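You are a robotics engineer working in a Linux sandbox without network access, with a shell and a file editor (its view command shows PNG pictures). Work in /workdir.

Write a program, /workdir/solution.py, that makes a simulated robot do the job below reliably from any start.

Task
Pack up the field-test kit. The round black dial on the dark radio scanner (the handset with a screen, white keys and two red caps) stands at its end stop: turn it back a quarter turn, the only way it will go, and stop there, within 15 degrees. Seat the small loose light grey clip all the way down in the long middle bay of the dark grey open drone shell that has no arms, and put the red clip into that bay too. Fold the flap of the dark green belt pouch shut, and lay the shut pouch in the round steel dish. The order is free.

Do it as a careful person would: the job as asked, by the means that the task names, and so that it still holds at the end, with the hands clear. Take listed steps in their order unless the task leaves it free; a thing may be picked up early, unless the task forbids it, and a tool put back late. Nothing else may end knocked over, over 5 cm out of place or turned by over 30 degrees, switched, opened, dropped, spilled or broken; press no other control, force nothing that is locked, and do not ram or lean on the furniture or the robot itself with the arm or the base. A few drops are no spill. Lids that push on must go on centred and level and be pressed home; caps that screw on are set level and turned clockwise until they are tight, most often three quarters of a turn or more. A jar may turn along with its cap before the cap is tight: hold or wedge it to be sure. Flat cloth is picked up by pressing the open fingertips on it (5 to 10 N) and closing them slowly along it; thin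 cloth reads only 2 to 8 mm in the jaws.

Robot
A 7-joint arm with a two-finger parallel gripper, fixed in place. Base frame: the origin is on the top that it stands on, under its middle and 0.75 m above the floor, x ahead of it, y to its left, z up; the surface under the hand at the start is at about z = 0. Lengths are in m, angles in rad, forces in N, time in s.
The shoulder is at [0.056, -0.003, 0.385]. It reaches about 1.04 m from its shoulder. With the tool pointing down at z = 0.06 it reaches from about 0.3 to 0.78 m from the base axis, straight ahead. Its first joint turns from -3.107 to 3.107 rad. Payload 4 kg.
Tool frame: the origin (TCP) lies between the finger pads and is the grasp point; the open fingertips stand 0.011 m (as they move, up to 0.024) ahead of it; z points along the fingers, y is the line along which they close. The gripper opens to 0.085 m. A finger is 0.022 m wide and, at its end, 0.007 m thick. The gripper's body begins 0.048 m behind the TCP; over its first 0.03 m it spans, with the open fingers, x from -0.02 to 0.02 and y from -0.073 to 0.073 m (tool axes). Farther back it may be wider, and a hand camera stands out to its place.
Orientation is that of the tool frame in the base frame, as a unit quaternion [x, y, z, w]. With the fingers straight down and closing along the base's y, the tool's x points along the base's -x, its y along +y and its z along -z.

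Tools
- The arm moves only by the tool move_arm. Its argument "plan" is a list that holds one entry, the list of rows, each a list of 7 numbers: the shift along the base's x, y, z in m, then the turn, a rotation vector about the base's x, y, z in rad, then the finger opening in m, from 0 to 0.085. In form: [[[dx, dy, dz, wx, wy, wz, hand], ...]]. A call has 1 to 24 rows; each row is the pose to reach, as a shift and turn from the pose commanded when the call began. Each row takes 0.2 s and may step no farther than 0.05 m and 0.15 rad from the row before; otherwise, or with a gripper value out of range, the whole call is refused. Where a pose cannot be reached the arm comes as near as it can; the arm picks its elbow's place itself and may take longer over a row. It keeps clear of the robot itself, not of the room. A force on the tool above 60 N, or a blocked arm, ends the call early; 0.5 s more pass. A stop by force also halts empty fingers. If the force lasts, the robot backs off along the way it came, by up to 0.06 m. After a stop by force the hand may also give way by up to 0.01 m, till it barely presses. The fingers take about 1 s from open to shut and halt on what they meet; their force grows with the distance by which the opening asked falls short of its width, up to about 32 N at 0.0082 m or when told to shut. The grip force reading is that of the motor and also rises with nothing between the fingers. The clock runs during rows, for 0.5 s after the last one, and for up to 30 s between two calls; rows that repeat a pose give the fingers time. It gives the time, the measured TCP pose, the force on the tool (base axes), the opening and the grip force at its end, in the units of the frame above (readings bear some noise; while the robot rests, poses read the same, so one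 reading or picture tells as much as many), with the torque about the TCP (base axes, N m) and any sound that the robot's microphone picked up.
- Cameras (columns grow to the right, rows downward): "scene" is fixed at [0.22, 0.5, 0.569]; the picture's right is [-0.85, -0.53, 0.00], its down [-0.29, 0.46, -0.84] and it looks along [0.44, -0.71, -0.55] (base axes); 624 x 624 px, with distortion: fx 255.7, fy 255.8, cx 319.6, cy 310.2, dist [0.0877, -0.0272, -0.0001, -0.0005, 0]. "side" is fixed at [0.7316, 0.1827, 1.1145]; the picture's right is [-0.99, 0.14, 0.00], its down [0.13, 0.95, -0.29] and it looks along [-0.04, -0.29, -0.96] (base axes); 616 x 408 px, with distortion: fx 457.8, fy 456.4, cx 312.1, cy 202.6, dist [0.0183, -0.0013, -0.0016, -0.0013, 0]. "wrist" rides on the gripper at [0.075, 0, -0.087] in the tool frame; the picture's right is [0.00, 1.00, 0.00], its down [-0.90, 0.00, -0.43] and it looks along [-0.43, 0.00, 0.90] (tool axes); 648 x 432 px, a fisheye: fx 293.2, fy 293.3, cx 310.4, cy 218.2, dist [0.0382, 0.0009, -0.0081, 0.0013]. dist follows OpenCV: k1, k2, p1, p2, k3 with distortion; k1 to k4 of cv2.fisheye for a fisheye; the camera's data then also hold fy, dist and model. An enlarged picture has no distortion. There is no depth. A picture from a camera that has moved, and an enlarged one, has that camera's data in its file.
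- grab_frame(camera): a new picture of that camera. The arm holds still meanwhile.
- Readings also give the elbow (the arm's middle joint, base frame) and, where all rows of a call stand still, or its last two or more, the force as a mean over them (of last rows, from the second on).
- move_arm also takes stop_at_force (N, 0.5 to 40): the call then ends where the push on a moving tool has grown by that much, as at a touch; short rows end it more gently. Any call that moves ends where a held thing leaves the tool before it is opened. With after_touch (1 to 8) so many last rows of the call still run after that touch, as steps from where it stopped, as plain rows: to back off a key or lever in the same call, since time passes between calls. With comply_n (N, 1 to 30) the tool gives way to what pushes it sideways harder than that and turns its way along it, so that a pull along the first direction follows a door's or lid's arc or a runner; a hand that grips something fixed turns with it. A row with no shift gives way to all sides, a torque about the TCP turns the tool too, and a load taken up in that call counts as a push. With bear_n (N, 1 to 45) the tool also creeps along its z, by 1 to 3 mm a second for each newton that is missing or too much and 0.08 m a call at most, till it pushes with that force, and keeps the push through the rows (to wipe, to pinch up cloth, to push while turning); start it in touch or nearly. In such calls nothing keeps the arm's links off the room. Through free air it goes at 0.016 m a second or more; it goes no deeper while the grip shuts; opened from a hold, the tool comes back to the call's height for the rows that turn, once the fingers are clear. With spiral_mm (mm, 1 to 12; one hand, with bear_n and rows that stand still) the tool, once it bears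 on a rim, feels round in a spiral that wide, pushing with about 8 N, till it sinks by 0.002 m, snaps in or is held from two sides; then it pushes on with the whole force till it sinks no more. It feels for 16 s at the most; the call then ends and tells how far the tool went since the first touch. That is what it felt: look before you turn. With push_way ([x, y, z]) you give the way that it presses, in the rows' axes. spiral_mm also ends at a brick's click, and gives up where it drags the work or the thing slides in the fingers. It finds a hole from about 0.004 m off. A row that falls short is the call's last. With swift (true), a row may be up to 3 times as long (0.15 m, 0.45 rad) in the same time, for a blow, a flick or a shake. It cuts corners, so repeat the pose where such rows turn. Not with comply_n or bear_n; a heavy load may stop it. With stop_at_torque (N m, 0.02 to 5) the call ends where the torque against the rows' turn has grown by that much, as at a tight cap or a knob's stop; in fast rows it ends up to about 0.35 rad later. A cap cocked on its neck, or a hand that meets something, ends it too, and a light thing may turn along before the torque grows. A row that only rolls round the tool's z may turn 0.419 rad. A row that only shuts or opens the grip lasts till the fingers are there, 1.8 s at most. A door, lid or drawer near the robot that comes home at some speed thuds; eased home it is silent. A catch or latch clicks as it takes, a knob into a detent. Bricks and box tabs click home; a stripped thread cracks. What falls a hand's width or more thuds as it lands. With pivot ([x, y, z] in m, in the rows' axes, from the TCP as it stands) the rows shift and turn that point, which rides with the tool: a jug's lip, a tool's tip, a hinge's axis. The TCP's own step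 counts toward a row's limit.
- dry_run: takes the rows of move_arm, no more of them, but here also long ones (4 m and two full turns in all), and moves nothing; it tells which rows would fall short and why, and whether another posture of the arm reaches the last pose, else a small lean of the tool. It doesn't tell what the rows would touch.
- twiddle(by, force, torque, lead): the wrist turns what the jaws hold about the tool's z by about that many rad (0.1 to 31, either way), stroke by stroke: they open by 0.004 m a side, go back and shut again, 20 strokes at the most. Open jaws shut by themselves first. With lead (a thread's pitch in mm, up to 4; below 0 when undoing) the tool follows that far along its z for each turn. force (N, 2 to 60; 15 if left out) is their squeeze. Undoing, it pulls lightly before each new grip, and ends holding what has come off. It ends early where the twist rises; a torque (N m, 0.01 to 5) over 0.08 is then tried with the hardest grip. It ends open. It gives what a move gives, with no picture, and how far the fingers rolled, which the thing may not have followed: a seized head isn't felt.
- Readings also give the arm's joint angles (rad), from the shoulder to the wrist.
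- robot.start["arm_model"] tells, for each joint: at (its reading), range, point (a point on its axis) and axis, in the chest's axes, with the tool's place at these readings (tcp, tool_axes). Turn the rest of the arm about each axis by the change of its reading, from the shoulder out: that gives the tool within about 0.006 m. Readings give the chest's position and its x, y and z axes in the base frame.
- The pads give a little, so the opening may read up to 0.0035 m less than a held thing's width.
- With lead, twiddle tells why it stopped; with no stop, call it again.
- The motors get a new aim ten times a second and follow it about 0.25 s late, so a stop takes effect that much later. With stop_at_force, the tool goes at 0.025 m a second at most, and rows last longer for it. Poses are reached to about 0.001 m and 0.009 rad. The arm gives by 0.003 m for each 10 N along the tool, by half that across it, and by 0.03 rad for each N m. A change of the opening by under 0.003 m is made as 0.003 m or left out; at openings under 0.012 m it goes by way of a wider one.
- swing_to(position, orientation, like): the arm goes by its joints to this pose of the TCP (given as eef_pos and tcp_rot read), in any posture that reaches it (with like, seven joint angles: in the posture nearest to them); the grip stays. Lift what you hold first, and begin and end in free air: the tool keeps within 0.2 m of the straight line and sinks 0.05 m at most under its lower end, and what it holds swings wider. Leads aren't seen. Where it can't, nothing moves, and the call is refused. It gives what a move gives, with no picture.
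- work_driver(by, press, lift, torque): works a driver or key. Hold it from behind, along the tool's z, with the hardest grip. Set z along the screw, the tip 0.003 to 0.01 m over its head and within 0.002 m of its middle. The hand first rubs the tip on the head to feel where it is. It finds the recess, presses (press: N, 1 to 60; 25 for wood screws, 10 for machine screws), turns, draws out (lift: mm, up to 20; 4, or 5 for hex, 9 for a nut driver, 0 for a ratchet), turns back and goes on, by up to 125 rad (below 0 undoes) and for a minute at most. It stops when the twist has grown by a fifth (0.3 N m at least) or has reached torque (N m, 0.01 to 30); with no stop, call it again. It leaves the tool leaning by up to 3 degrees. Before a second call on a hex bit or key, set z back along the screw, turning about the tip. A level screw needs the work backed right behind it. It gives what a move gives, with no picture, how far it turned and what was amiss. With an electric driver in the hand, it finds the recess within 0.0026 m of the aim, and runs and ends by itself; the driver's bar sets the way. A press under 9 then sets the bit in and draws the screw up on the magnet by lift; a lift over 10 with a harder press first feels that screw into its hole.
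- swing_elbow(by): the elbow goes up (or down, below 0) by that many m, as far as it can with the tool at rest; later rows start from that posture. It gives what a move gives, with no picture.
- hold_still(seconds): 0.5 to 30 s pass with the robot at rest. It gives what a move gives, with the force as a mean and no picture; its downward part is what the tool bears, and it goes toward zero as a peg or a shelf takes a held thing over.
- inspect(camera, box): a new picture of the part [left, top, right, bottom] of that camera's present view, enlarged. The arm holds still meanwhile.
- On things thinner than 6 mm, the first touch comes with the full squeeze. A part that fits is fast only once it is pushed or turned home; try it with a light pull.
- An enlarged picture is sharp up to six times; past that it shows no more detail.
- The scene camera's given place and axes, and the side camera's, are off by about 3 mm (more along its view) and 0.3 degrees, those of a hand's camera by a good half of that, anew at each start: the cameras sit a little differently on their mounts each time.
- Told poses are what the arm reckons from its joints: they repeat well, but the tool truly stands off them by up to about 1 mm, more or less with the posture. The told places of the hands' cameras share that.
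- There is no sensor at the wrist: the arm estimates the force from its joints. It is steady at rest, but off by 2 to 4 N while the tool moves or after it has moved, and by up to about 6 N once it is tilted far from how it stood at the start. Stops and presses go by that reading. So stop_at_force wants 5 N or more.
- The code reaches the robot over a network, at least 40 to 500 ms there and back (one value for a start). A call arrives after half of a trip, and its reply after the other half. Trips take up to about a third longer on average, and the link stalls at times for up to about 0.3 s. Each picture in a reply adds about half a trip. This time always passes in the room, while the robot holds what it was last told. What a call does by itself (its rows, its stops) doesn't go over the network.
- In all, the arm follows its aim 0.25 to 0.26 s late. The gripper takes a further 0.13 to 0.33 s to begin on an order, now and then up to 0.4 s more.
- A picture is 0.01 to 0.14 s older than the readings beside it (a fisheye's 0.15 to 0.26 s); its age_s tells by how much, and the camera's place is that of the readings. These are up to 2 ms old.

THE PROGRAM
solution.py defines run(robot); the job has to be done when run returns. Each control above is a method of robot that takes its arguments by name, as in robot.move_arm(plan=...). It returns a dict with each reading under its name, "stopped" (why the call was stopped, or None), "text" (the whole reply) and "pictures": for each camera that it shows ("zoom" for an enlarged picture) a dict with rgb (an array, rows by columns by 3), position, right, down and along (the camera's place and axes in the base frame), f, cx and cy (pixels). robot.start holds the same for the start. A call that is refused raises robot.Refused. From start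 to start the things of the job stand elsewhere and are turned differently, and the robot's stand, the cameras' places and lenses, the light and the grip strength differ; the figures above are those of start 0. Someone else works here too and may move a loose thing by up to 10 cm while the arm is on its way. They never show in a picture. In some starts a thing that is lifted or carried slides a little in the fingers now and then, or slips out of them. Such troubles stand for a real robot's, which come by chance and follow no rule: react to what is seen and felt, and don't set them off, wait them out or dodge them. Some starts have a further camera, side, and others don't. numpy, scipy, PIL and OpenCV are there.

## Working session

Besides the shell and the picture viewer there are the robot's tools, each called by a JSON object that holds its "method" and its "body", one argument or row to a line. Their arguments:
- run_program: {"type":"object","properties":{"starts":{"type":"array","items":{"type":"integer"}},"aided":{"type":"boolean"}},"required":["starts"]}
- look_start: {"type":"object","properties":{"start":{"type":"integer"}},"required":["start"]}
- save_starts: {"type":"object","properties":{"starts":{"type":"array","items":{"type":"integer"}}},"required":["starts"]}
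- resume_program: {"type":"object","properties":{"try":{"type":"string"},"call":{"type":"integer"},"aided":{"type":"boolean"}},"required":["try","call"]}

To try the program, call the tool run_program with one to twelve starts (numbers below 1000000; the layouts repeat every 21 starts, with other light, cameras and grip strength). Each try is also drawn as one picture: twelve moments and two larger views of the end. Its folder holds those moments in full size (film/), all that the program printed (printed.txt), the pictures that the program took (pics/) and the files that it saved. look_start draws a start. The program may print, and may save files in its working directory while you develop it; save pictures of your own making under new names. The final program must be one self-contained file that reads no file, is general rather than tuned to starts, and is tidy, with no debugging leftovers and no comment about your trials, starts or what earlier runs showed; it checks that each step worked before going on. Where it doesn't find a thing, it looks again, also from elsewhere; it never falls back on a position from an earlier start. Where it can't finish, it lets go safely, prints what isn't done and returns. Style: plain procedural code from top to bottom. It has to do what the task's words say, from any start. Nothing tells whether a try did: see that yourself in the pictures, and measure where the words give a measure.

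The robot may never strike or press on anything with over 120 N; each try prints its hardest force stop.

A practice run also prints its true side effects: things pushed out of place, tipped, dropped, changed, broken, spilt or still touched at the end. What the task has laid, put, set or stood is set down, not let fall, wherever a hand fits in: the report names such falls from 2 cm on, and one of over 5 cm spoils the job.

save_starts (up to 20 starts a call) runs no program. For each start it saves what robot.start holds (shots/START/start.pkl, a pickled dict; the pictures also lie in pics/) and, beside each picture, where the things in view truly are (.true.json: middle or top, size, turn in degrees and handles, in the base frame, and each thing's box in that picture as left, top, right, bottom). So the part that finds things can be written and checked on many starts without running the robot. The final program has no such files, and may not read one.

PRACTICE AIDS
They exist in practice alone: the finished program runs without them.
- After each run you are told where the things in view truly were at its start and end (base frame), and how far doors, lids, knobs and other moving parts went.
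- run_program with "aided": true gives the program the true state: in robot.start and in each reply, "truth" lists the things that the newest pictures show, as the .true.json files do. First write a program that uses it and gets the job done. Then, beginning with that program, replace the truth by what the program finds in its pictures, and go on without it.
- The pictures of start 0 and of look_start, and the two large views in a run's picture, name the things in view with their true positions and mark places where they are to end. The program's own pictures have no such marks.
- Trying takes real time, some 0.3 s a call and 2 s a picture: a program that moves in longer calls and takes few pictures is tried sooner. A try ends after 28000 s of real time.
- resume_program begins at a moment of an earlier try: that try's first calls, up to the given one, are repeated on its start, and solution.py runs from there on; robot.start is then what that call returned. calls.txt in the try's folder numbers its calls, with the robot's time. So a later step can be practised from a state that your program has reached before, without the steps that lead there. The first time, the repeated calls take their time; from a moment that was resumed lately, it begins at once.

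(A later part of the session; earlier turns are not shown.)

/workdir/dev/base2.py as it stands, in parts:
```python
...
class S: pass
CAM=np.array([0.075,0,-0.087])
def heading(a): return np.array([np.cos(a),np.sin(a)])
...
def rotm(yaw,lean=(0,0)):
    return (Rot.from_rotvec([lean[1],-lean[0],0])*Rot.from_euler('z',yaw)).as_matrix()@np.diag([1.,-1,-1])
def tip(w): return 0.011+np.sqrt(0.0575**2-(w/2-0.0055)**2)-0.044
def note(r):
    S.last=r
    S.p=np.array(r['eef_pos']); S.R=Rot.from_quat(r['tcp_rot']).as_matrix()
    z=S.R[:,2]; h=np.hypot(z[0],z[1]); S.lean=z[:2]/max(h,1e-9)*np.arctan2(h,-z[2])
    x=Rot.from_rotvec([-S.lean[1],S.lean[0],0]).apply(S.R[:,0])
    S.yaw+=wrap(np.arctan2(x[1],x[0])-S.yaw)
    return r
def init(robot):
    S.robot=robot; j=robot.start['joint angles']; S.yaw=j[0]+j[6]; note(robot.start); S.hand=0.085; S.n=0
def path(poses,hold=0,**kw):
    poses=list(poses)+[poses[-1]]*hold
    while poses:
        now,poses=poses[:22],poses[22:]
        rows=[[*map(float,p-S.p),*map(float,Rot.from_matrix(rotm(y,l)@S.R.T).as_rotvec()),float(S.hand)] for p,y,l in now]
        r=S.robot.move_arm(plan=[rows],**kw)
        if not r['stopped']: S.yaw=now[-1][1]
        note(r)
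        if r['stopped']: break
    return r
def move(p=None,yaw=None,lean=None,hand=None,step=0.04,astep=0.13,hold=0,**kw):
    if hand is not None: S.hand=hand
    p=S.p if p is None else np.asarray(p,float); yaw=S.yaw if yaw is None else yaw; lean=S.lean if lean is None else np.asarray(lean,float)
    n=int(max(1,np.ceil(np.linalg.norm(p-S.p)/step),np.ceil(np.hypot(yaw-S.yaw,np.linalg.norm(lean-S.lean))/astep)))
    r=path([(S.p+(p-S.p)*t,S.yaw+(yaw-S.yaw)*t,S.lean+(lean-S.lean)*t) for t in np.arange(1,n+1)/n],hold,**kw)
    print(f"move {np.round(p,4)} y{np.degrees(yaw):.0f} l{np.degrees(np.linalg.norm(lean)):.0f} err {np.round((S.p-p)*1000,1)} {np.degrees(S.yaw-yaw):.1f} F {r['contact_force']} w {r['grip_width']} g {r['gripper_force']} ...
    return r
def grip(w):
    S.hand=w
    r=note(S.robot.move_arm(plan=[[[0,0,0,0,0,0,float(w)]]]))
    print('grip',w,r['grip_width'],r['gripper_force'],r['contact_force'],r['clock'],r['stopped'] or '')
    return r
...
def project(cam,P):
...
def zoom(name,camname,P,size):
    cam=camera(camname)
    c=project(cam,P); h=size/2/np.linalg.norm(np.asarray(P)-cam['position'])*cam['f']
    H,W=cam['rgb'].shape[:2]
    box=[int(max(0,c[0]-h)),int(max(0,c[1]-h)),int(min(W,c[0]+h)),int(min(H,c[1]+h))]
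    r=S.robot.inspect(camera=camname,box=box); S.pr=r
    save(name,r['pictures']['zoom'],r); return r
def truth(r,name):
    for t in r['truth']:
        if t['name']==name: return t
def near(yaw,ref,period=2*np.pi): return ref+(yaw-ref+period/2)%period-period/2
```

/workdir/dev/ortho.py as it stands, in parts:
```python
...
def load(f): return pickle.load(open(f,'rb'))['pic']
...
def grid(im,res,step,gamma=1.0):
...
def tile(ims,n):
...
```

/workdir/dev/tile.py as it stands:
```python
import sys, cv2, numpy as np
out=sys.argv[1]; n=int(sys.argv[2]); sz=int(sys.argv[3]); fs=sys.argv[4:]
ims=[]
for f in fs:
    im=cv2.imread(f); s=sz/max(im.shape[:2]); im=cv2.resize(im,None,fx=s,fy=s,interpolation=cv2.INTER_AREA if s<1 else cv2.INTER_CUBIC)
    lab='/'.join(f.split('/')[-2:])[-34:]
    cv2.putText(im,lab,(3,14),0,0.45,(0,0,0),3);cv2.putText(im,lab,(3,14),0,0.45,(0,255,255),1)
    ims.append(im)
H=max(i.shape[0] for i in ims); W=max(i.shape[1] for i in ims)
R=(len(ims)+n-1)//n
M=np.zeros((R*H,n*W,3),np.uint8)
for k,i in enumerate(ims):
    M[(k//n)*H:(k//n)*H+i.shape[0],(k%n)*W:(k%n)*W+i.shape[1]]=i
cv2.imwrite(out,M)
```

View /workdir/dev/m1.png

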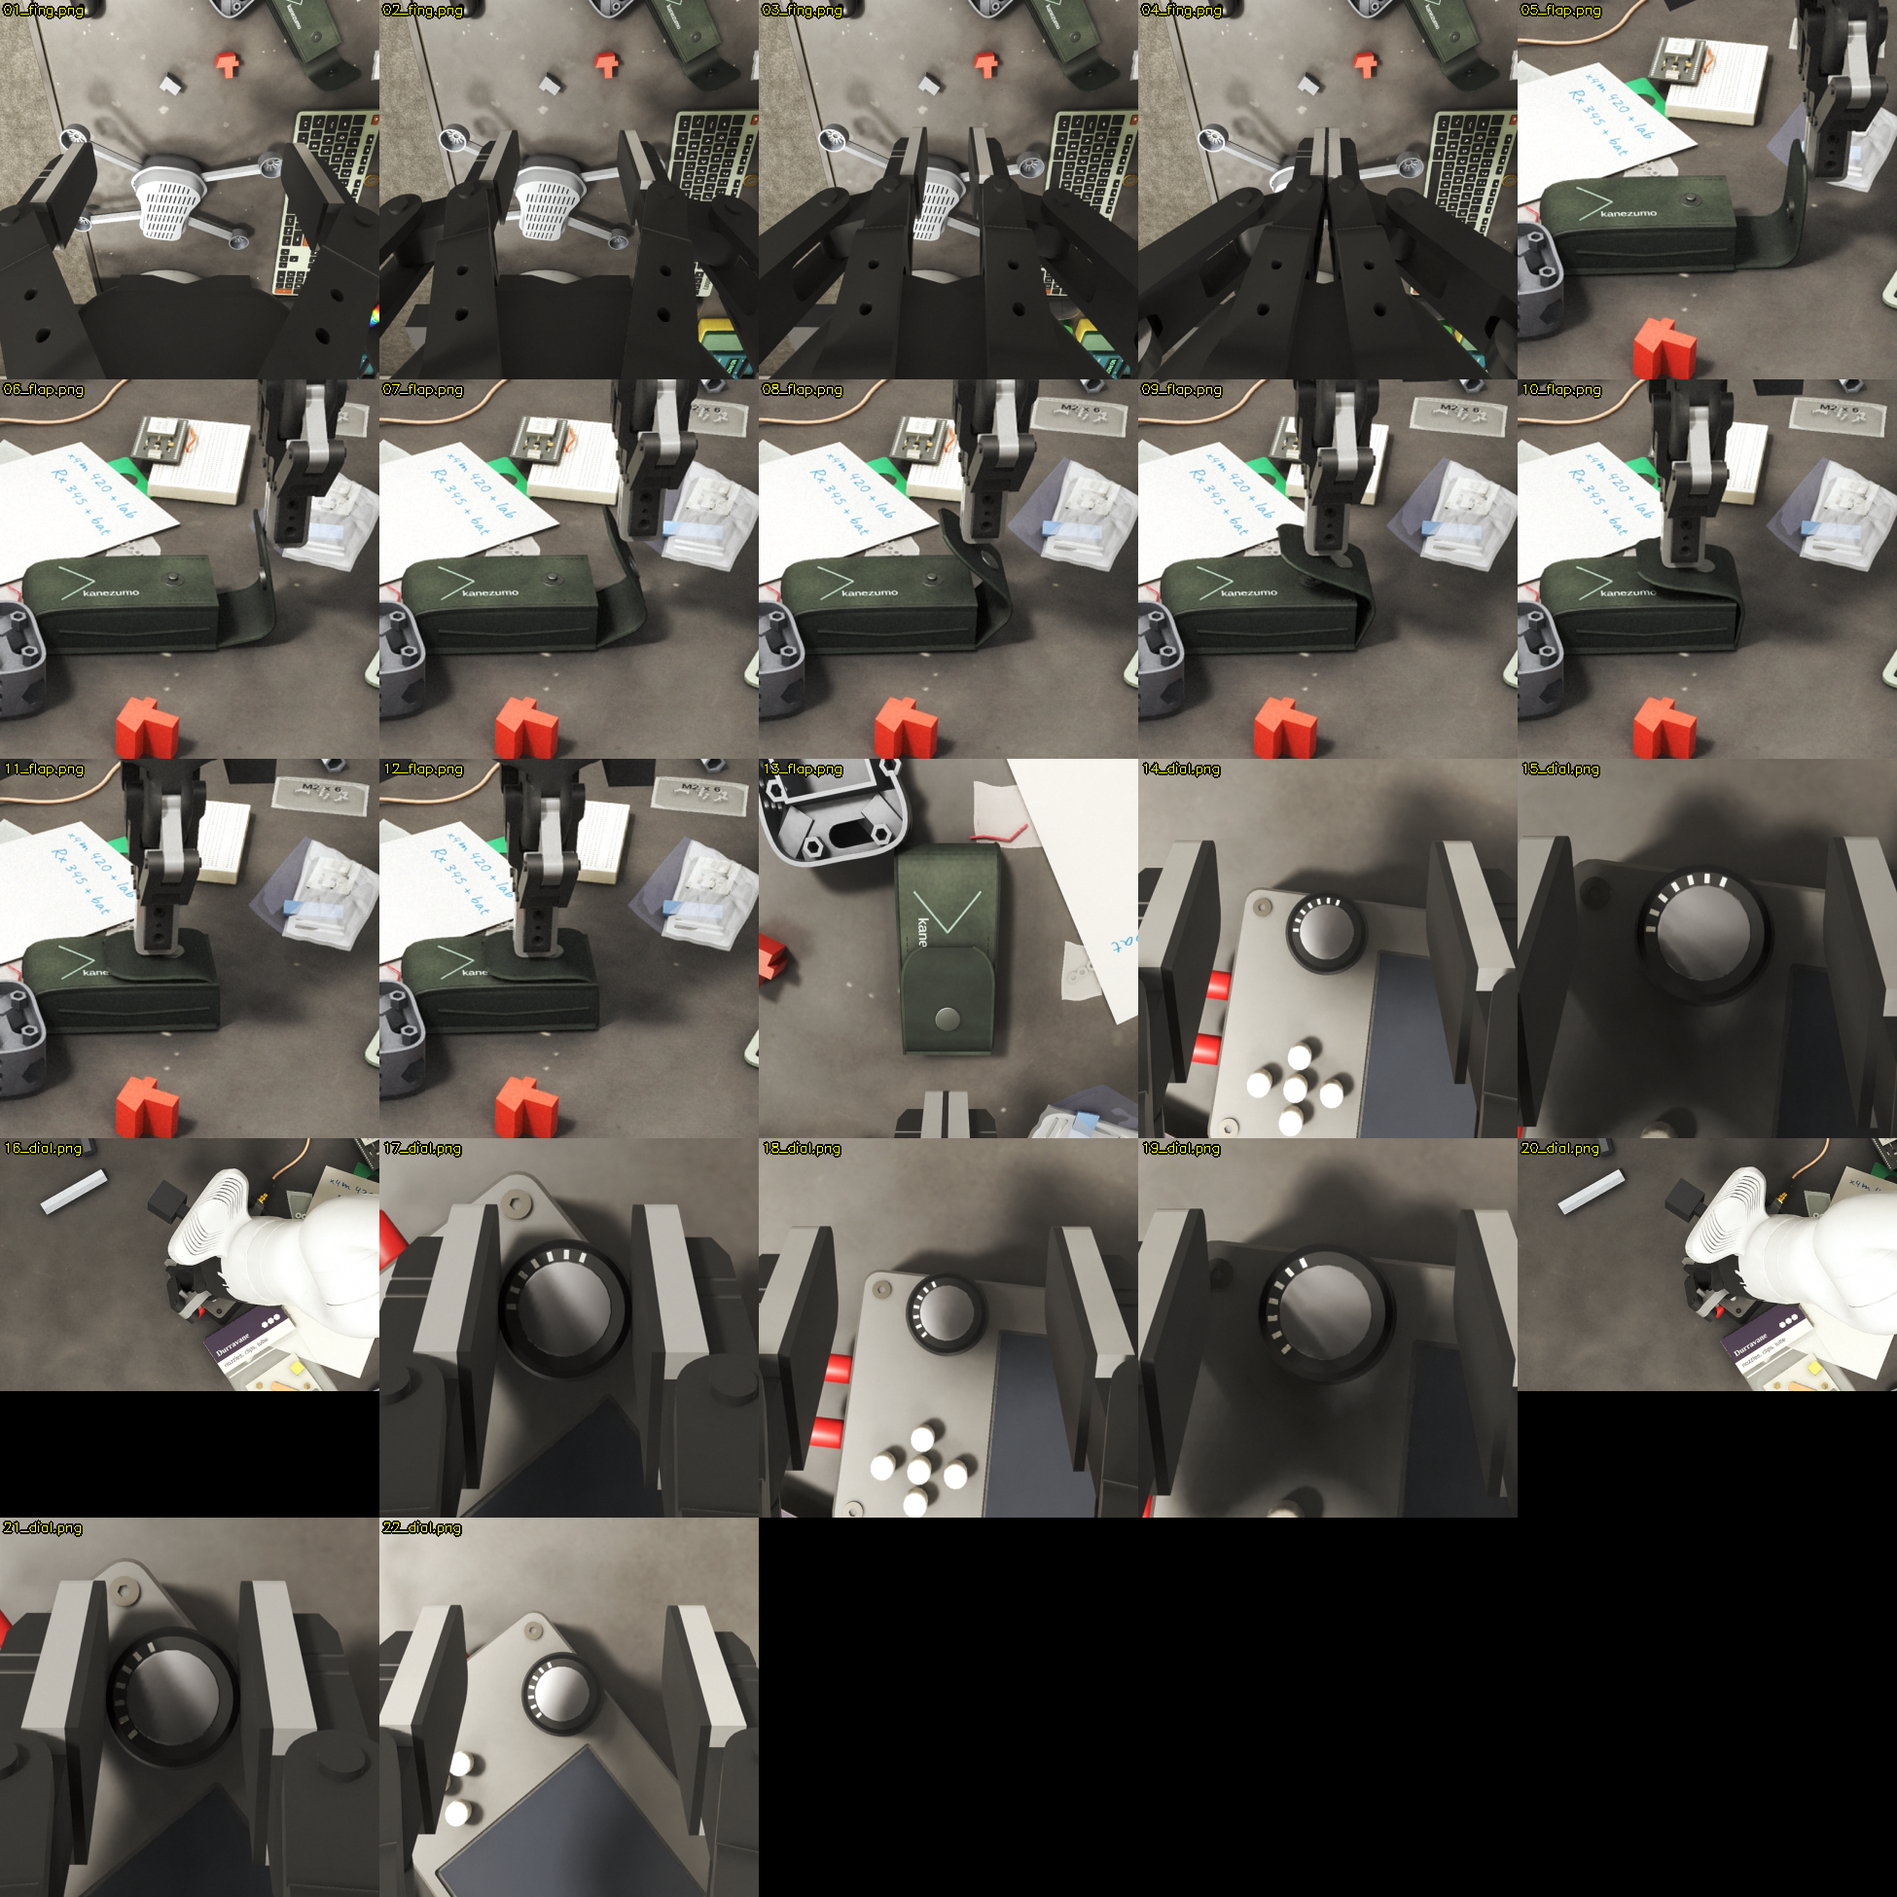

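```bash
cd /workdir; python3 - <<'E'
s=open('dev/base2.py').read()
a=s.index('def path('); b=s.index('def grip(')
s=s[:a]+'''def path(poses,hold=0,**kw):
    poses=list(poses)+[poses[-1]]*hold
    while poses:
        now,poses=poses[:22],poses[22:]
        rows=[[*map(float,p-S.cp),*map(float,Rot.from_matrix(rotm(y,l)@rotm(S.cy,S.cl).T).as_rotvec()),float(S.hand)] for p,y,l in now]
        r=S.robot.move_arm(plan=[rows],**kw)
        if not r['stopped']: S.yaw=now[-1][1]
        note(r)
        if r['stopped'] or np.linalg.norm(S.p-now[-1][0])>0.005:
            S.cp,S.cy,S.cl=S.p,S.yaw,S.lean
            break
        S.cp,S.cy,S.cl=now[-1]
    return r
def move(p=None,yaw=None,lean=None,hand=None,step=0.04,astep=0.13,hold=0,**kw):
    if hand is not None: S.hand=hand
    p=S.cp if p is None else np.asarray(p,float); yaw=S.cy if yaw is None else yaw; lean=S.cl if lean is None else np.asarray(lean,float)
    n=int(max(1,np.ceil(np.linalg.norm(p-S.cp)/step),np.ceil(np.hypot(yaw-S.cy,np.linalg.norm(lean-S.cl))/astep)))
    r=path([(S.cp+(p-S.cp)*t,S.cy+(yaw-S.cy)*t,S.cl+(lean-S.cl)*t) for t in np.arange(1,n+1)/n],hold,**kw)
    print(f"move {np.round(p,4)} y{np.degrees(yaw):.0f} l{np.degrees(np.linalg.norm(lean)):.0f} err {np.round((S.p-p)*1000,1)} {np.degrees(S.yaw-yaw):.1f} F {r['contact_force']} w {r['grip_width']} g {r['gripper_force']} J {np.round(r['joint angles'],2)} t {r['clock']}", (r['stopped'] or '')[:50], r.get('sound',''))
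    return r
'''+s[b:]
s=s.replace("S.hand=0.085; S.n=0","S.hand=0.085; S.n=0; S.cp,S.cy,S.cl=S.p,S.yaw,S.lean")
s+='''
def tr(r,*names):
    for n in names:
        t=truth(r,n)
        print('   T',n,t and {k:t[k] for k in ('centre','top','yaw','tilt','now','foot_top_z') if k in t})
'''
open('dev/base2.py','w').write(s)
E
cat > dev/e1.py <<'E'
def r2(a): return np.array([[np.cos(a),-np.sin(a)],[np.sin(a),np.cos(a)]])
def run(robot):
    init(robot)
    st=robot.start
    move([0.5,-0.05,0.3]); move(yaw=0,lean=[0,0])
    move([0.36,0.27,0.42],np.radians(122),heading(np.radians(122))*-0.5)
    for w in (0.02,0.048):
        grip(w); zoom('fing','scene',S.p+[0,0,0.03],0.16)
    move(yaw=np.radians(32))
    zoom('fing','scene',S.p+[0,0,0.05],0.24)
    move([0.5,-0.05,0.2],0,[0,0])
    names=('grey printed clip','red printed clip','spare drone shell','printed socket block')
    t=truth(st,'spare shell bay'); bc=np.array(t['top'][:2]); ba=np.radians(t['yaw'])
    # grey
    t=truth(st,'grey printed clip'); a=np.radians(t['yaw']); c=np.array(t['centre'][:2])
    u=a+np.radians(-46.6)
    g=c+r2(a)@np.array([-0.75,0.85])*1e-3+r2(u)@np.array([1.4,-1.15])*1e-3
    yaw=near(u,0,np.pi)
    grip(0.04)
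    move([*g,0.1],yaw); zoom('g','wrist',[*g,0.019],0.08)
    move([*g,0.006+tip(0.017)],step=0.02); 
    for k in range(3): move(S.cp+(np.r_[g,0.006+tip(0.017)]-S.p))
    zoom('g','wrist',[*g,0.019],0.06)
    grip(0.0); tr(zoom('g','wrist',[*g,0.019],0.06),*names)
    move(S.cp+[0,0,0.05])
    q=bc+r2(ba)@np.array([0.022,-0.0004])
    move([*q,S.cp[2]],near(ba+np.pi/2,0,np.pi)); tr(zoom('g','wrist',S.p-[0,0,0.03],0.1),*names)
    move([*q,0.02+tip(0.017)],step=0.01,stop_at_force=6)
    move([*q,0.004+tip(0.017)],step=0.002,stop_at_force=6);tr(zoom('g','wrist',S.p-[0,0,0.01],0.08),*names)
    grip(0.023); tr(zoom('g','wrist',S.p-[0,0,0.01],0.08),*names)
    move(S.cp+[0,0,0.04],step=0.01)
    grip(0.0)
    q=bc+r2(ba)@np.array([0.0,-0.0004])
    move([*q,S.cp[2]]); tr(zoom('g','wrist',S.p-[0,0,0.04],0.1),*names)
    move([*q,0.016+tip(0)],step=0.005,stop_at_force=6); tr(zoom('g','wrist',S.p-[0,0,0.01],0.08),*names)
    q=bc+r2(ba)@np.array([0.019,-0.0004])
    move([*q,S.cp[2]],step=0.003,stop_at_force=6); tr(zoom('g','wrist',S.p-[0,0,0.01],0.08),*names)
    move(S.cp+np.r_[-heading(ba)*0.003,0])
    move(S.cp+[0,0,0.05],step=0.01)
    # red
    t=truth(st,'red printed clip'); a=np.radians(t['yaw']); c=np.array(t['centre'][:2])
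    u=a+np.radians(29)
    o=c+r2(a)@np.array([-0.45,-1.2])*1e-3
    g=o+r2(u)@np.array([14.0,2.5])*1e-3
    k=np.round((ba-u)/(2*np.pi)); turn=ba-u-2*np.pi*k
    yaw=min((u+j*np.pi for j in range(-4,5)),key=lambda y:max(abs(y),abs(y+turn)))
    grip(0.026)
    move([*g,0.1],yaw); zoom('r','wrist',[*g,0.019],0.08)
    move([*g,0.009+tip(0.009)],step=0.02,stop_at_force=8); zoom('r','wrist',[*g,0.019],0.06)
    grip(0.0); tr(zoom('r','wrist',[*g,0.019],0.06),*names)
    move(S.cp+[0,0,0.05])
    q=bc+r2(ba)@np.array([-0.011+0.0104+0.014,-0.0004+0.0025-0.00075])
    move([*q,S.cp[2]],yaw+turn); tr(zoom('r','wrist',S.p-[0,0,0.03],0.1),*names)
    move([*q,0.022+tip(0.009)],step=0.01,stop_at_force=6)
    move([*q,0.007+tip(0.009)],step=0.002,stop_at_force=6);tr(zoom('r','wrist',S.p-[0,0,0.01],0.08),*names)
    grip(0.013); tr(zoom('r','wrist',S.p-[0,0,0.01],0.08),*names)
    move(S.cp+[0,0,0.04],step=0.01)
    move(np.r_[bc,0.23]-rotm(0)@CAM,0); tr(zoom('r','wrist',[*bc,0.03],0.14),*names)
E
cat dev/base2.py dev/e1.py > solution.py
```

```text
(no output)
```

{"method": "run_program", "body": {
  "starts": [0],
  "aided": true
}}

```text
start 0: the program ran to its end; ended at 89 s after 57 calls; force stops 0; side effects: none; picture: runs/006_start0/film.png
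truly, at the start (base frame, m): scanner tuning dial middle [0.847, -0.235, 0.034], turned to 180.0 degrees (shut 0.0, open 180.0); grey printed clip middle [0.499, -0.023, 0.01], turned -84.0 degrees; spare shell bay top [0.647, -0.063, 0.002], turned -131.0 degrees; red printed clip middle [0.526, -0.094, 0.011], turned 156.0 degrees; pouch flap middle [0.522, -0.218, 0.019], turned to -0.0 degrees (shut 93.0, open 0.0); nylon belt pouch middle [0.585, -0.176, 0.016], turned -146.0 degrees; steel parts dish middle [1.037, 0.067, 0.021], turned 139.0 degrees; desktop computer middle [0.237, -0.473, 0.341], turned -178.0 degrees; computer power button middle [0.171, -0.435, 0.147], slid to -0.0 (shut 0.0, open 0.002); monitor riser middle [0.237, -0.453, 0.069], turned -178.0 degrees; earbud case lid middle [0.21, -0.405, 0.066], turned to -0.0 degrees (shut 0.0, open 110.0); earbud case middle [0.188, -0.406, 0.066], turned -178.0 degrees; lid middle [0.493, -0.379, 0.099], turned 155.0 degrees; pocket notebook middle [0.459, -0.399, 0.072], turned -178.0 degrees; f eight key middle [0.278, -0.31, 0.01], slid to -0.0 (shut 0.0, open 0.001); f seven key middle [0.296, -0.309, 0.01], slid to -0.0 (shut 0.0, open 0.001)
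truly, at the end (base frame, m): scanner tuning dial middle [0.847, -0.235, 0.034], turned to 180.0 degrees (shut 0.0, open 180.0); grey printed clip middle [0.619, -0.091, 0.012], turned -174.0 degrees; spare shell bay top [0.638, -0.068, 0.002], turned -127.0 degrees; red printed clip middle [0.631, -0.071, 0.021], turned 72.0 degrees; pouch flap middle [0.518, -0.224, 0.019], turned to -0.0 degrees (shut 93.0, open 0.0); nylon belt pouch middle [0.582, -0.182, 0.016], turned -146.0 degrees; steel parts dish middle [1.037, 0.067, 0.021], turned 139.0 degrees; spare drone shell middle [0.632, -0.077, 0.016], turned -177.0 degrees; printed socket block middle [0.66, -0.048, 0.017], turned -177.0 degrees; small screwdriver middle [0.676, -0.016, 0.005], turned 167.0 degrees; jumper wire bag middle [0.653, -0.167, 0.001], turned 180.0 degrees; plastic spatula middle [0.672, 0.072, 0.011], turned 1.0 degrees; shim bag middle [0.615, -0.244, 0.001], turned 180.0 degrees; printer spares bag middle [0.769, -0.101, 0.012], turned -64.0 degrees; left control key middle [0.437, -0.21, 0.005], slid to -0.0 (shut 0.0, open 0.001); handwritten note middle [0.698, -0.217, 0.001], its own corners [[0.794, -0.155, 0.001], [0.696, -0.103, 0.0], [0.603, -0.28, 0.002], [0.7, -0.332, 0.001]], 100% lying open
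truly, parts that move: scanner tuning dial turns from 0 (shut) to 180 (open) degrees: 180 at the start, 180 to 180 on the way, 180 at the end; pouch flap turns from 93 (shut) to 0 (open) degrees: -0 at the start, -0 to -0 on the way, -0 at the end; computer power button slides from 0 (shut) to 2 (open) mm: -0 at the start, -0 to -0 on the way, -0 at the end; earbud case lid turns from 0 (shut) to 110 (open) degrees: -0 at the start, -0 to -0 on the way, -0 at the end; f eight key slides from 0 (shut) to 1 (open) mm: -0 at the start, -0 to -0 on the way, -0 at the end; f seven key slides from 0 (shut) to 1 (open) mm: -0 at the start, -0 to -0 on the way, -0 at the end; left control key slides from 0 (shut) to 1 (open) mm: -0 at the start, -0 to -0 on the way, -0 at the end; function key slides from 0 (shut) to 1 (open) mm: -0 at the start, -0 to -0 on the way, -0 at the end
, 'tilt': 0, 'foot_top_z': [0.003, 0.022]}
   T red printed clip {'centre': [0.647, -0.061, 0.062], 'yaw': -161.0, 'tilt': 1, 'foot_top_z': [0.051, 0.072]}
   T spare drone shell {'centre': [0.632, -0.077, 0.016], 'yaw': -177.0, 'tilt': 0, 'foot_top_z': [0.0, 0.031]}
   T printed socket block {'centre': [0.657, -0.051, 0.017], 'yaw': -177.0, 'tilt': 0, 'foot_top_z': [0.003, 0.032]}
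move [ 0.6392 -0.074   0.0465] y49 l0 err [ 0.4  0.4 17.1] 0.0 F [0.0, 0.6, 2.9] w 0.0086 g 31.9 J [-0.45  1.16 -0.67  1.3   0.78  0.94  0.48] t 80.0 stopped in row 3: the force on the tool changed by 
move [ 0.6392 -0.074   0.0315] y49 l0 err [ 1.   0.4 32.2] 0.0 F [-1.4, 1.2, 2.2] w 0.0086 g 31.1 J [-0.45  1.16 -0.67  1.3   0.78  0.94  0.48] t 81.6 stopped in row 4: the force on the tool changed by 
   T grey printed clip {'centre': [0.622, -0.087, 0.012], 'yaw': -173.0, 'tilt': 0, 'foot_top_z': [0.003, 0.022]}
   T red printed clip {'centre': [0.648, -0.062, 0.042], 'yaw': -161.0, 'tilt': 0, 'foot_top_z': [0.031, 0.053]}
   T spare drone shell {'centre': [0.632, -0.077, 0.016], 'yaw': -177.0, 'tilt': 0, 'foot_top_z': [0.0, 0.031]}
   T printed socket block {'centre': [0.658, -0.051, 0.017], 'yaw': -177.0, 'tilt': 1, 'foot_top_z': [0.002, 0.032]}
grip 0.013 0.013 0.1 [-0.7, 0.6, -0.2] 83.8 
   T grey printed clip {'centre': [0.622, -0.087, 0.012], 'yaw': -173.0, 'tilt': 0, 'foot_top_z': [0.003, 0.022]}
   T red printed clip {'centre': [0.648, -0.06, 0.039], 'yaw': -163.0, 'tilt': 21, 'foot_top_z': [0.022, 0.056]}
   T spare drone shell {'centre': [0.632, -0.077, 0.016], 'yaw': -177.0, 'tilt': 0, 'foot_top_z': [0.0, 0.031]}
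   T printed socket block {'centre': [0.66, -0.048, 0.017], 'yaw': -177.0, 'tilt': 0, 'foot_top_z': [0.003, 0.032]}
move [ 0.6402 -0.0736  0.1037] y49 l0 err [-1.   0.2 -0.5] 0.0 F [-0.5, 0.3, -0.8] w 0.013 g 0.0 J [-0.46  1.1  -0.69  1.3   0.74  0.99  0.5 ] t 86.0  
move [ 0.572 -0.063  0.143] y0 l0 err [-1.9  0.4 -0.1] 0.3 F [0.4, 0.5, -0.5] w 0.013 g 0.1 J [-0.43  0.86 -0.52  1.59  0.54  0.83 -0.3 ] t 88.2  
   T grey printed clip {'centre': [0.619, -0.091, 0.012], 'yaw': -174.0, 'tilt': 0, 'foot_top_z': [0.003, 0.022]}
   T red printed clip {'centre': [0.631, -0.071, 0.021], 'yaw': 72.0, 'tilt': 127, 'foot_top_z': [0.002, 0.041]}
   T spare drone shell {'centre': [0.632, -0.077, 0.016], 'yaw': -177.0, 'tilt': 0, 'foot_top_z': [0.0, 0.031]}
   T printed socket block {'centre': [0.66, -0.048, 0.017], 'yaw': -177.0, 'tilt': 0, 'foot_top_z': [0.003, 0.032]}
```

```bash
cd /workdir; cut -c1-230 runs/006_start0/printed.txt | sed -e "s/'//g" | head -75; cd runs/006_start0; python3 ../../dev/tile.py ../../dev/m1.png 5 385 *_fing.png *_g.png *_r.png
```

```text
move [ 0.5  -0.05  0.3 ] y-180 l0 err [ 0.2  0.2 -0.6] 0.0 F [-0.7, -0.6, -0.3] w 0.0853 g 0.0 J [-0.1   0.42  0.02  1.68 -0.01  1.04 -3.02] t 2.9  
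move [ 0.5  -0.05  0.3 ] y0 l0 err [-0.1  0.2  0.3] 0.1 F [0.7, -0.5, 0.6] w 0.0853 g 0.1 J [-0.61  0.53 -0.74  1.66  0.39  1.1  -0.25] t 9.5  
move [0.36 0.27 0.42] y122 l29 err [-0.5  0.9 -0.1] -0.1 F [0.6, -0.5, 0.0] w 0.0853 g 0.1 J [ 0.42  0.6  -1.11  1.45  0.82  1.84  0.61] t 13.7  
grip 0.02 0.0194 0.1 [0.5, -0.5, 0.7] 15.7 
grip 0.048 0.0475 0.1 [0.5, -0.5, 0.6] 17.8 
move [0.36 0.27 0.42] y32 l29 err [-0.1 -0.1 -0.1] -0.1 F [-0.9, 0.8, 0.4] w 0.0475 g 0.1 J [ 0.58  0.47 -0.74  1.46  0.67  1.7  -0.81] t 21.6  
move [ 0.5  -0.05  0.2 ] y0 l0 err [-0.4  0.4  0.4] 0.0 F [0.1, 0.4, 1.0] w 0.0475 g 0.0 J [-0.49  0.66 -0.57  1.8   0.47  0.83 -0.31] t 25.9  
grip 0.04 0.0396 0.0 [0.2, -1.0, -0.1] 28.1 
move [ 0.498  -0.0225  0.1   ] y49 l0 err [0.3 0.8 0.1] 0.3 F [0.7, -0.1, -0.3] w 0.0396 g 0.1 J [-0.46  0.89 -0.63  1.87  0.83  0.67  0.18] t 30.3  
move [ 0.498  -0.0225  0.0304] y49 l0 err [ 0.2  0.5 -0.4] 0.1 F [-0.9, -0.4, 0.6] w 0.0396 g 0.2 J [-0.39  1.02 -0.51  1.87  0.96  0.52  0.08] t 32.4  
move [ 0.4978 -0.023   0.0308] y49 l0 err [ 0.9 -0.   0.4] 0.1 F [-0.7, 0.3, -0.5] w 0.0396 g 0.0 J [-0.39  1.01 -0.51  1.87  0.96  0.52  0.08] t 33.4  
move [ 0.497  -0.0224  0.0301] y49 l0 err [-0.1 -0.2 -0.2] 0.1 F [0.8, -0.1, -0.1] w 0.0396 g 0.0 J [-0.39  1.01 -0.5   1.87  0.96  0.52  0.07] t 34.4  
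move [ 0.4981 -0.0223  0.0306] y49 l0 err [ 0.2  0.4 -0.3] 0.1 F [0.3, -0.7, 0.2] w 0.0396 g 0.1 J [-0.39  1.02 -0.51  1.87  0.96  0.52  0.07] t 35.4  
grip 0.0 0.0173 31.8 [0.1, -0.6, 0.1] 37.4 
   T grey printed clip {centre: [0.499, -0.023, 0.01], yaw: -84.0, tilt: 1, foot_top_z: [0.0, 0.02]}
   T red printed clip {centre: [0.526, -0.094, 0.011], yaw: 156.0, tilt: 0, foot_top_z: [0.0, 0.021]}
   T spare drone shell {centre: [0.64, -0.072, 0.016], yaw: 180.0, tilt: 0, foot_top_z: [0.0, 0.031]}
   T printed socket block {centre: [0.665, -0.048, 0.017], yaw: 180.0, tilt: 0, foot_top_z: [0.003, 0.032]}
move [ 0.4981 -0.0223  0.0806] y49 l0 err [-0.   0.3  0. ] 0.1 F [1.6, 1.2, 1.4] w 0.0173 g 32.2 J [-0.44  0.92 -0.6   1.88  0.87  0.62  0.15] t 39.1  
move [ 0.6323 -0.0793  0.0806] y-41 l0 err [ 0.1  0.3 -0.2] 0.1 F [-2.3, -0.1, 1.5] w 0.0173 g 31.9 J [-0.3   1.03 -0.32  1.34  0.37  0.83 -0.83] t 42.5  
   T grey printed clip {centre: [0.631, -0.079, 0.06], yaw: -174.0, tilt: 1, foot_top_z: [0.05, 0.07]}
   T red printed clip {centre: [0.526, -0.094, 0.011], yaw: 156.0, tilt: 0, foot_top_z: [0.0, 0.021]}
   T spare drone shell {centre: [0.64, -0.072, 0.016], yaw: 180.0, tilt: 0, foot_top_z: [0.0, 0.031]}
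   T printed socket block {centre: [0.665, -0.048, 0.017], yaw: 180.0, tilt: 0, foot_top_z: [0.003, 0.032]}
move [ 0.6323 -0.0793  0.0444] y-41 l0 err [-0.2  0.6 -0.2] -0.2 F [-0.5, 0.3, 1.4] w 0.0173 g 31.7 J [-0.29  1.09 -0.29  1.34  0.38  0.76 -0.84] t 45.2  
move [ 0.6323 -0.0793  0.0284] y-41 l0 err [ 0.2 -0.4  4.1] -0.2 F [-0.3, 1.5, 1.7] w 0.0173 g 31.5 J [-0.29  1.12 -0.28  1.33  0.38  0.74 -0.84] t 48.1 stopped in row 9: the force on the tool changed by 
   T grey printed clip {centre: [0.632, -0.08, 0.012], yaw: -175.0, tilt: 1, foot_top_z: [0.002, 0.022]}
   T red printed clip {centre: [0.526, -0.094, 0.011], yaw: 156.0, tilt: 0, foot_top_z: [0.0, 0.021]}
   T spare drone shell {centre: [0.639, -0.072, 0.016], yaw: -180.0, tilt: 0, foot_top_z: [0.0, 0.031]}
   T printed socket block {centre: [0.665, -0.048, 0.017], yaw: -180.0, tilt: 0, foot_top_z: [0.003, 0.032]}
grip 0.023 0.0227 0.1 [-0.2, 0.4, 0.6] 50.0 
   T grey printed clip {centre: [0.629, -0.081, 0.012], yaw: -173.0, tilt: 0, foot_top_z: [0.003, 0.022]}
   T red printed clip {centre: [0.526, -0.094, 0.011], yaw: 156.0, tilt: 0, foot_top_z: [0.0, 0.021]}
   T spare drone shell {centre: [0.636, -0.073, 0.016], yaw: -178.0, tilt: 0, foot_top_z: [0.0, 0.031]}
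   T printed socket block {centre: [0.661, -0.049, 0.017], yaw: -178.0, tilt: 0, foot_top_z: [0.003, 0.032]}
move [ 0.6325 -0.0797  0.0725] y-41 l0 err [ 0.   0.4 -0.5] 0.0 F [0.1, -0.8, -1.0] w 0.023 g 0.1 J [-0.3   1.04 -0.3   1.34  0.36  0.81 -0.83] t 52.3  
grip 0.0 0.0 24.9 [0.1, -0.8, -1.0] 53.9 
move [ 0.6467 -0.0627  0.0725] y-41 l0 err [-0.2  0.4 -0.1] 0.0 F [-1.1, 0.9, 0.5] w 0.0 g 24.9 J [-0.26  1.06 -0.3   1.29  0.35  0.84 -0.85] t 54.9  
   T grey printed clip {centre: [0.628, -0.081, 0.012], yaw: -173.0, tilt: 0, foot_top_z: [0.003, 0.022]}
   T red printed clip {centre: [0.526, -0.094, 0.011], yaw: 156.0, tilt: 0, foot_top_z: [0.0, 0.021]}
   T spare drone shell {centre: [0.636, -0.073, 0.016], yaw: -177.0, tilt: 0, foot_top_z: [0.0, 0.031]}
   T printed socket block {centre: [0.66, -0.049, 0.017], yaw: -177.0, tilt: 0, foot_top_z: [0.003, 0.032]}
move [ 0.6467 -0.0627  0.0402] y-41 l0 err [-0.2  1.  -0.8] 0.0 F [0.1, -0.2, 1.7] w 0.0 g 24.4 J [-0.25  1.12 -0.28  1.28  0.35  0.78 -0.85] t 57.6  
   T grey printed clip {centre: [0.628, -0.081, 0.012], yaw: -173.0, tilt: 0, foot_top_z: [0.003, 0.022]}
   T red printed clip {centre: [0.526, -0.094, 0.011], yaw: 156.0, tilt: 0, foot_top_z: [0.0, 0.021]}
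   T spare drone shell {centre: [0.636, -0.073, 0.016], yaw: -177.0, tilt: 0, foot_top_z: [0.0, 0.031]}
   T printed socket block {centre: [0.662, -0.048, 0.017], yaw: -178.0, tilt: 0, foot_top_z: [0.003, 0.032]}
move [ 0.6342 -0.0771  0.0402] y-41 l0 err [-0.6  0.5 -0.2] 0.0 F [0.0, 1.4, 0.2] w 0.0 g 24.6 J [-0.28  1.1  -0.27  1.33  0.36  0.75 -0.83] t 60.3  
   T grey printed clip {centre: [0.622, -0.087, 0.012], yaw: -173.0, tilt: 0, foot_top_z: [0.002, 0.021]}
   T red printed clip {centre: [0.526, -0.094, 0.011], yaw: 156.0, tilt: 0, foot_top_z: [0.0, 0.021]}
   T spare drone shell {centre: [0.632, -0.077, 0.015], yaw: -177.0, tilt: 0, foot_top_z: [0.0, 0.031]}
   T printed socket block {centre: [0.657, -0.051, 0.017], yaw: -177.0, tilt: 0, foot_top_z: [0.002, 0.031]}
move [ 0.6362 -0.0748  0.0402] y-41 l0 err [-0.3  0.7 -0.4] 0.0 F [-0.2, 0.7, 1.1] w 0.0 g 24.7 J [-0.27  1.1  -0.27  1.32  0.36  0.76 -0.84] t 61.7  
move [ 0.6362 -0.0748  0.0902] y-41 l0 err [-0.5  0.6 -0.3] 0.0 F [-0.6, 0.4, 0.6] w 0.0 g 24.9 J [-0.29  1.02 -0.31  1.33  0.35  0.84 -0.83] t 63.5  
grip 0.026 0.0259 0.0 [-0.4, 0.4, 0.8] 65.1 
move [ 0.5132 -0.0968  0.1   ] y5 l0 err [-0.1  0.5  0.3] -0.1 F [1.3, 0.8, 0.7] w 0.0259 g 0.0 J [-0.52  0.87 -0.48  1.79  0.62  0.64 -0.24] t 67.5  
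move [ 0.5132 -0.0968  0.0335] y5 l0 err [-0.2  0.9 -0.2] -0.1 F [0.1, -0.8, -0.7] w 0.0259 g 0.1 J [-0.46  0.99 -0.37  1.79  0.69  0.5  -0.29] t 71.4  
grip 0.0 0.0086 31.7 [0.7, -1.3, 0.8] 73.7 
   T grey printed clip {centre: [0.622, -0.087, 0.012], yaw: -173.0, tilt: 0, foot_top_z: [0.003, 0.022]}
   T red printed clip {centre: [0.527, -0.093, 0.011], yaw: 154.0, tilt: 1, foot_top_z: [0.0, 0.022]}
   T spare drone shell {centre: [0.632, -0.077, 0.016], yaw: -177.0, tilt: 0, foot_top_z: [0.0, 0.031]}
   T printed socket block {centre: [0.657, -0.051, 0.017], yaw: -177.0, tilt: 0, foot_top_z: [0.003, 0.032]}
move [ 0.5132 -0.0968  0.0835] y5 l0 err [-0.8  0.2  0.5] -0.1 F [0.4, 0.0, 0.2] w 0.0086 g 31.6 J [-0.51  0.9  -0.46  1.79  0.64  0.6  -0.26] t 75.3  
move [ 0.6392 -0.074   0.0835] y49 l0 err [-0.2  0.3  0.1] 0.0 F [0.7, 0.7, 1.5] w 0.0086 g 32.5 J [-0.46  1.13 -0.69  1.31  0.77  0.97  0.48] t 77.5  
   T grey printed clip {centre: [0.622, -0.087, 0.012], yaw: -173.0, tilt: 0, foot_top_z: [0.003, 0.022]}
   T red printed clip {centre: [0.647, -0.061, 0.062], yaw: -161.0, tilt: 1, foot_top_z: [0.051, 0.072]}
   T spare drone shell {centre: [0.632, -0.077, 0.016], yaw: -177.0, tilt: 0, foot_top_z: [0.0, 0.031]}
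   T printed socket block {centre: [0.657, -0.051, 0.017], yaw: -177.0, tilt: 0, foot_top_z: [0.003, 0.032]}
move [ 0.6392 -0.074   0.0465] y49 l0 err [ 0.4  0.4 17.1] 0.0 F [0.0, 0.6, 2.9] w 0.0086 g 31.9 J [-0.45  1.16 -0.67  1.3   0.78  0.94  0.48] t 80.0 stopped in row 3: the force on the tool changed by 
move [ 0.6392 -0.074   0.0315] y49 l0 err [ 1.   0.4 32.2] 0.0 F [-1.4, 1.2, 2.2] w 0.0086 g 31.1 J [-0.45  1.16 -0.67  1.3   0.78  0.94  0.48] t 81.6 stopped in row 4: the force on the tool changed by 
   T grey printed clip {centre: [0.622, -0.087, 0.012], yaw: -173.0, tilt: 0, foot_top_z: [0.003, 0.022]}
   T red printed clip {centre: [0.648, -0.062, 0.042], yaw: -161.0, tilt: 0, foot_top_z: [0.031, 0.053]}
   T spare drone shell {centre: [0.632, -0.077, 0.016], yaw: -177.0, tilt: 0, foot_top_z: [0.0, 0.031]}
   T printed socket block {centre: [0.658, -0.051, 0.017], yaw: -177.0, tilt: 1, foot_top_z: [0.002, 0.032]}
grip 0.013 0.013 0.1 [-0.7, 0.6, -0.2] 83.8 
```

View /workdir/dev/m1.png

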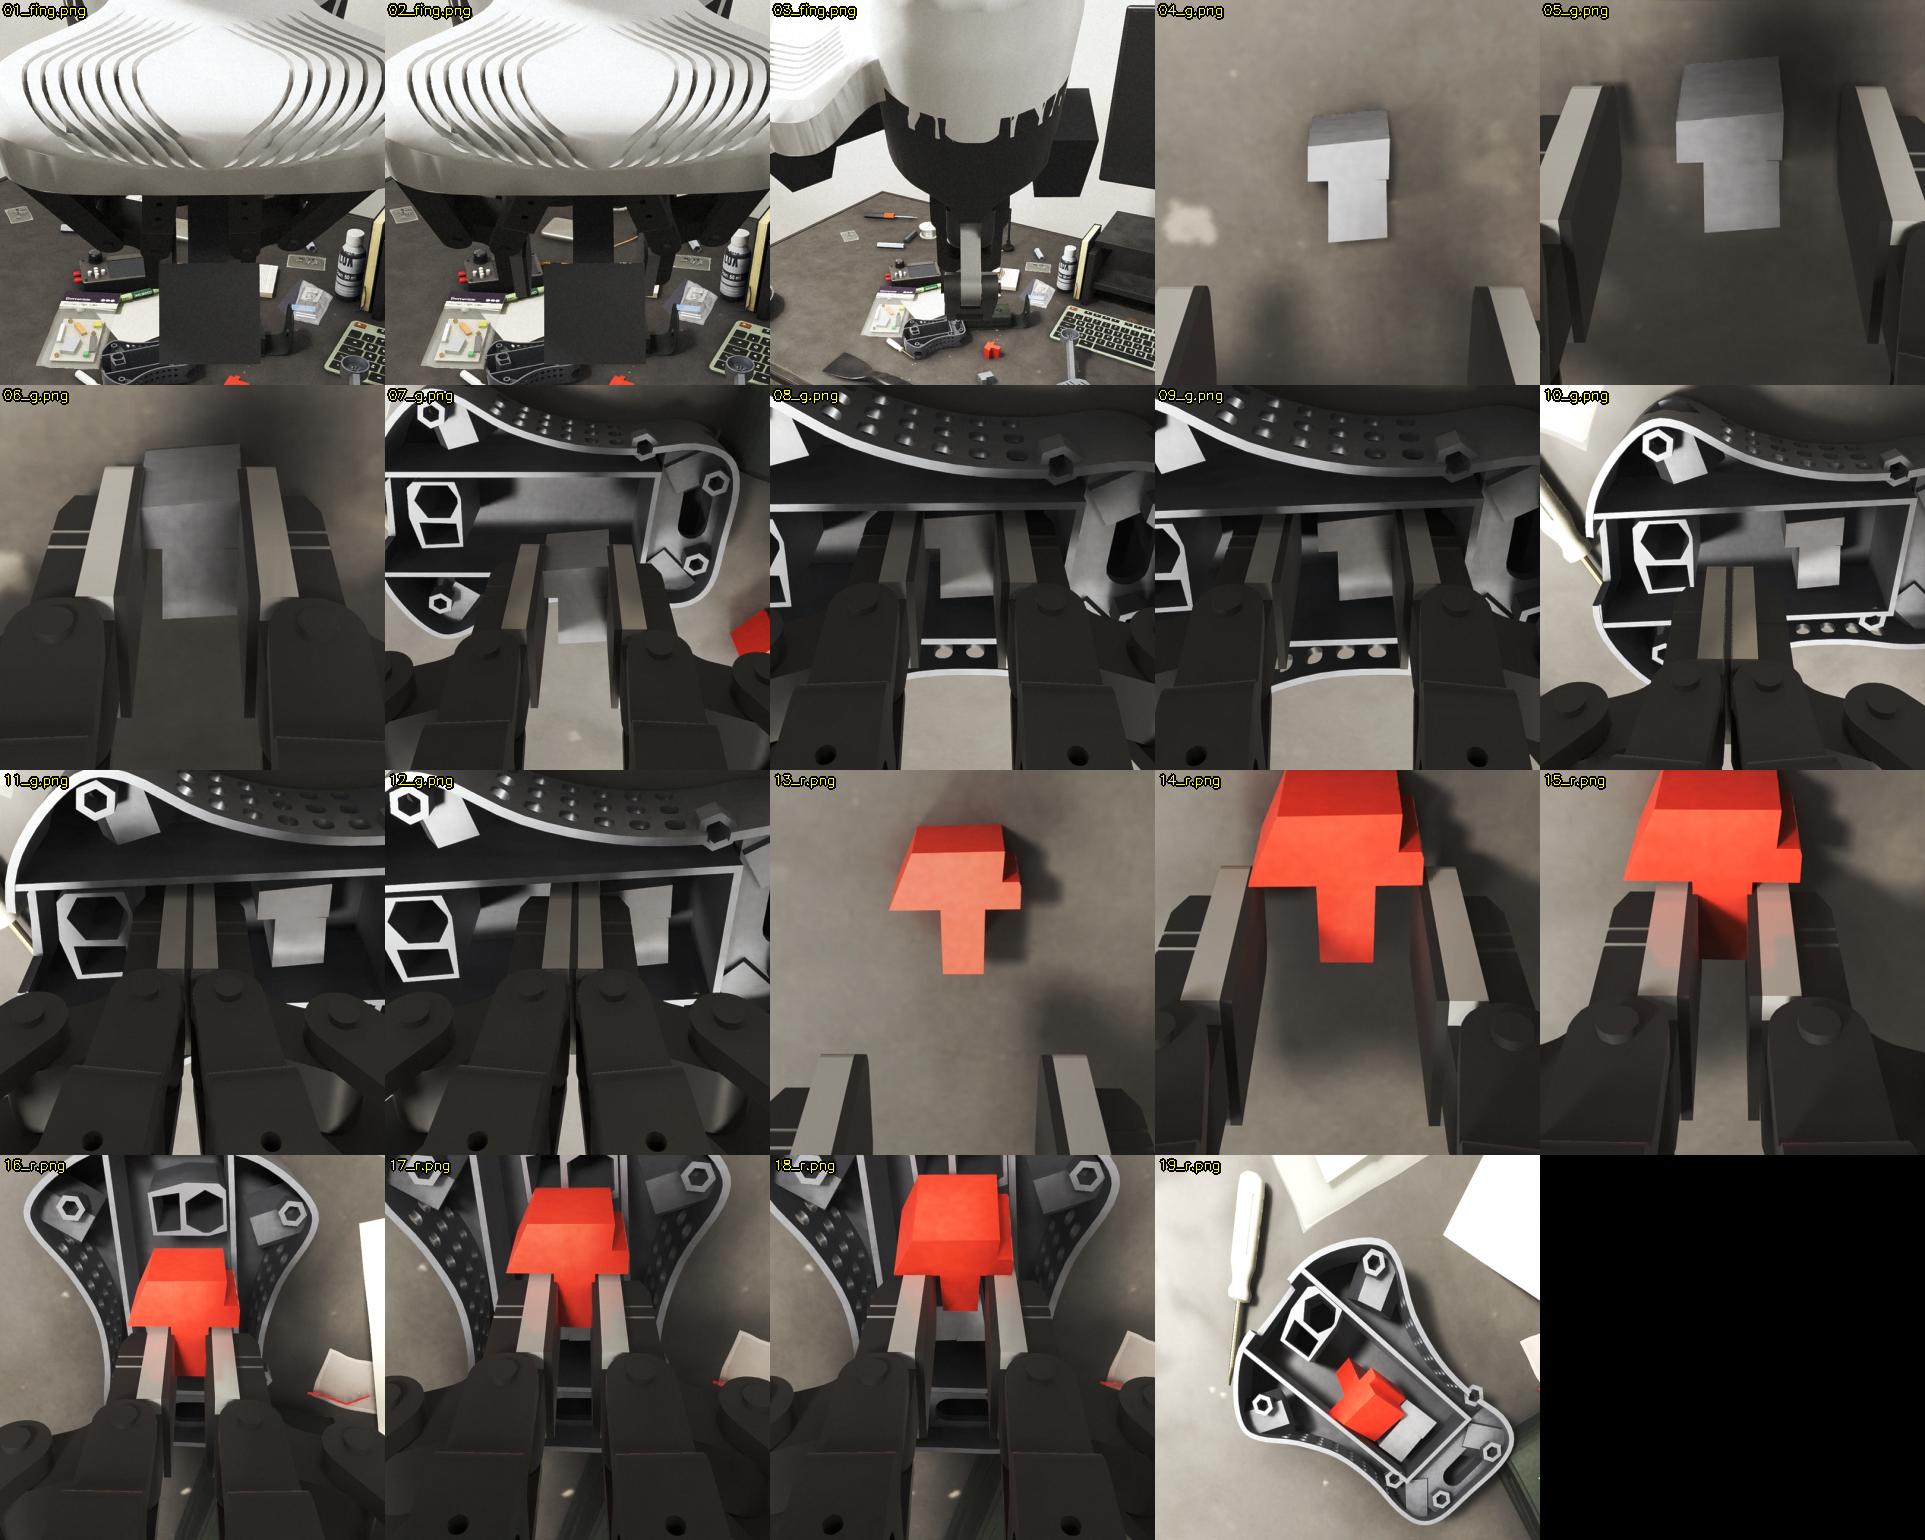

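```bash
cd /workdir; cat >> dev/ortho.py <<'E'
def toolcam(f):
    d=pickle.load(open(f,'rb')); c=dict(d['pic']); R=Rot.from_quat(d['r']['tcp_rot']).as_matrix(); p=np.array(d['r']['eef_pos'])
    c['position']=R.T@(c['position']-p)
    for k in ('right','down','along'): c[k]=R.T@c[k]
    return c
def plane(cam,o,eu,ev,half,res):
    hx,hy=half
    nx=int(round(hx/res)); ny=int(round(hy/res))
    u,v=np.meshgrid(np.arange(-nx,nx+1)*res,-np.arange(-ny,ny+1)*res)
    P=np.asarray(o)+u[...,None]*np.asarray(eu)+v[...,None]*np.asarray(ev)
    m=project(cam,P).astype(np.float32)
    return cv2.remap(cam['rgb'],m[...,0],m[...,1],cv2.INTER_CUBIC)
E
python3 - <<'E'
import sys; sys.path.insert(0,'/workdir/dev')
from ortho import *
ims=[]
for f,x in (('runs/006_start0/06_g.pkl',0.011),('runs/006_start0/06_g.pkl',0.007),('runs/006_start0/10_g.pkl',0.007),('runs/005_start0/03_fing.pkl',0.007)):
    c=toolcam(f); print(c['position'],c['along'])
    ims.append(grid(plane(c,[x,0,0],[0,1,0],[0,0,1],(0.045,0.035),0.0001),0.0001,0.005,0.45))
cv2.imwrite('dev/m1.png',tile(ims,2))
E
```

```text
Traceback (most recent call last):
  File "<stdin>", line 5, in <module>
  File "/workdir/dev/ortho.py", line 34, in toolcam
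    d=pickle.load(open(f,'rb')); c=dict(d['pic']); R=Rot.from_quat(d['r']['tcp_rot']).as_matrix(); p=np.array(d['r']['eef_pos'])
                                                                   ~~~~~~^^^^^^^^^^^
KeyError: 'tcp_rot'
```

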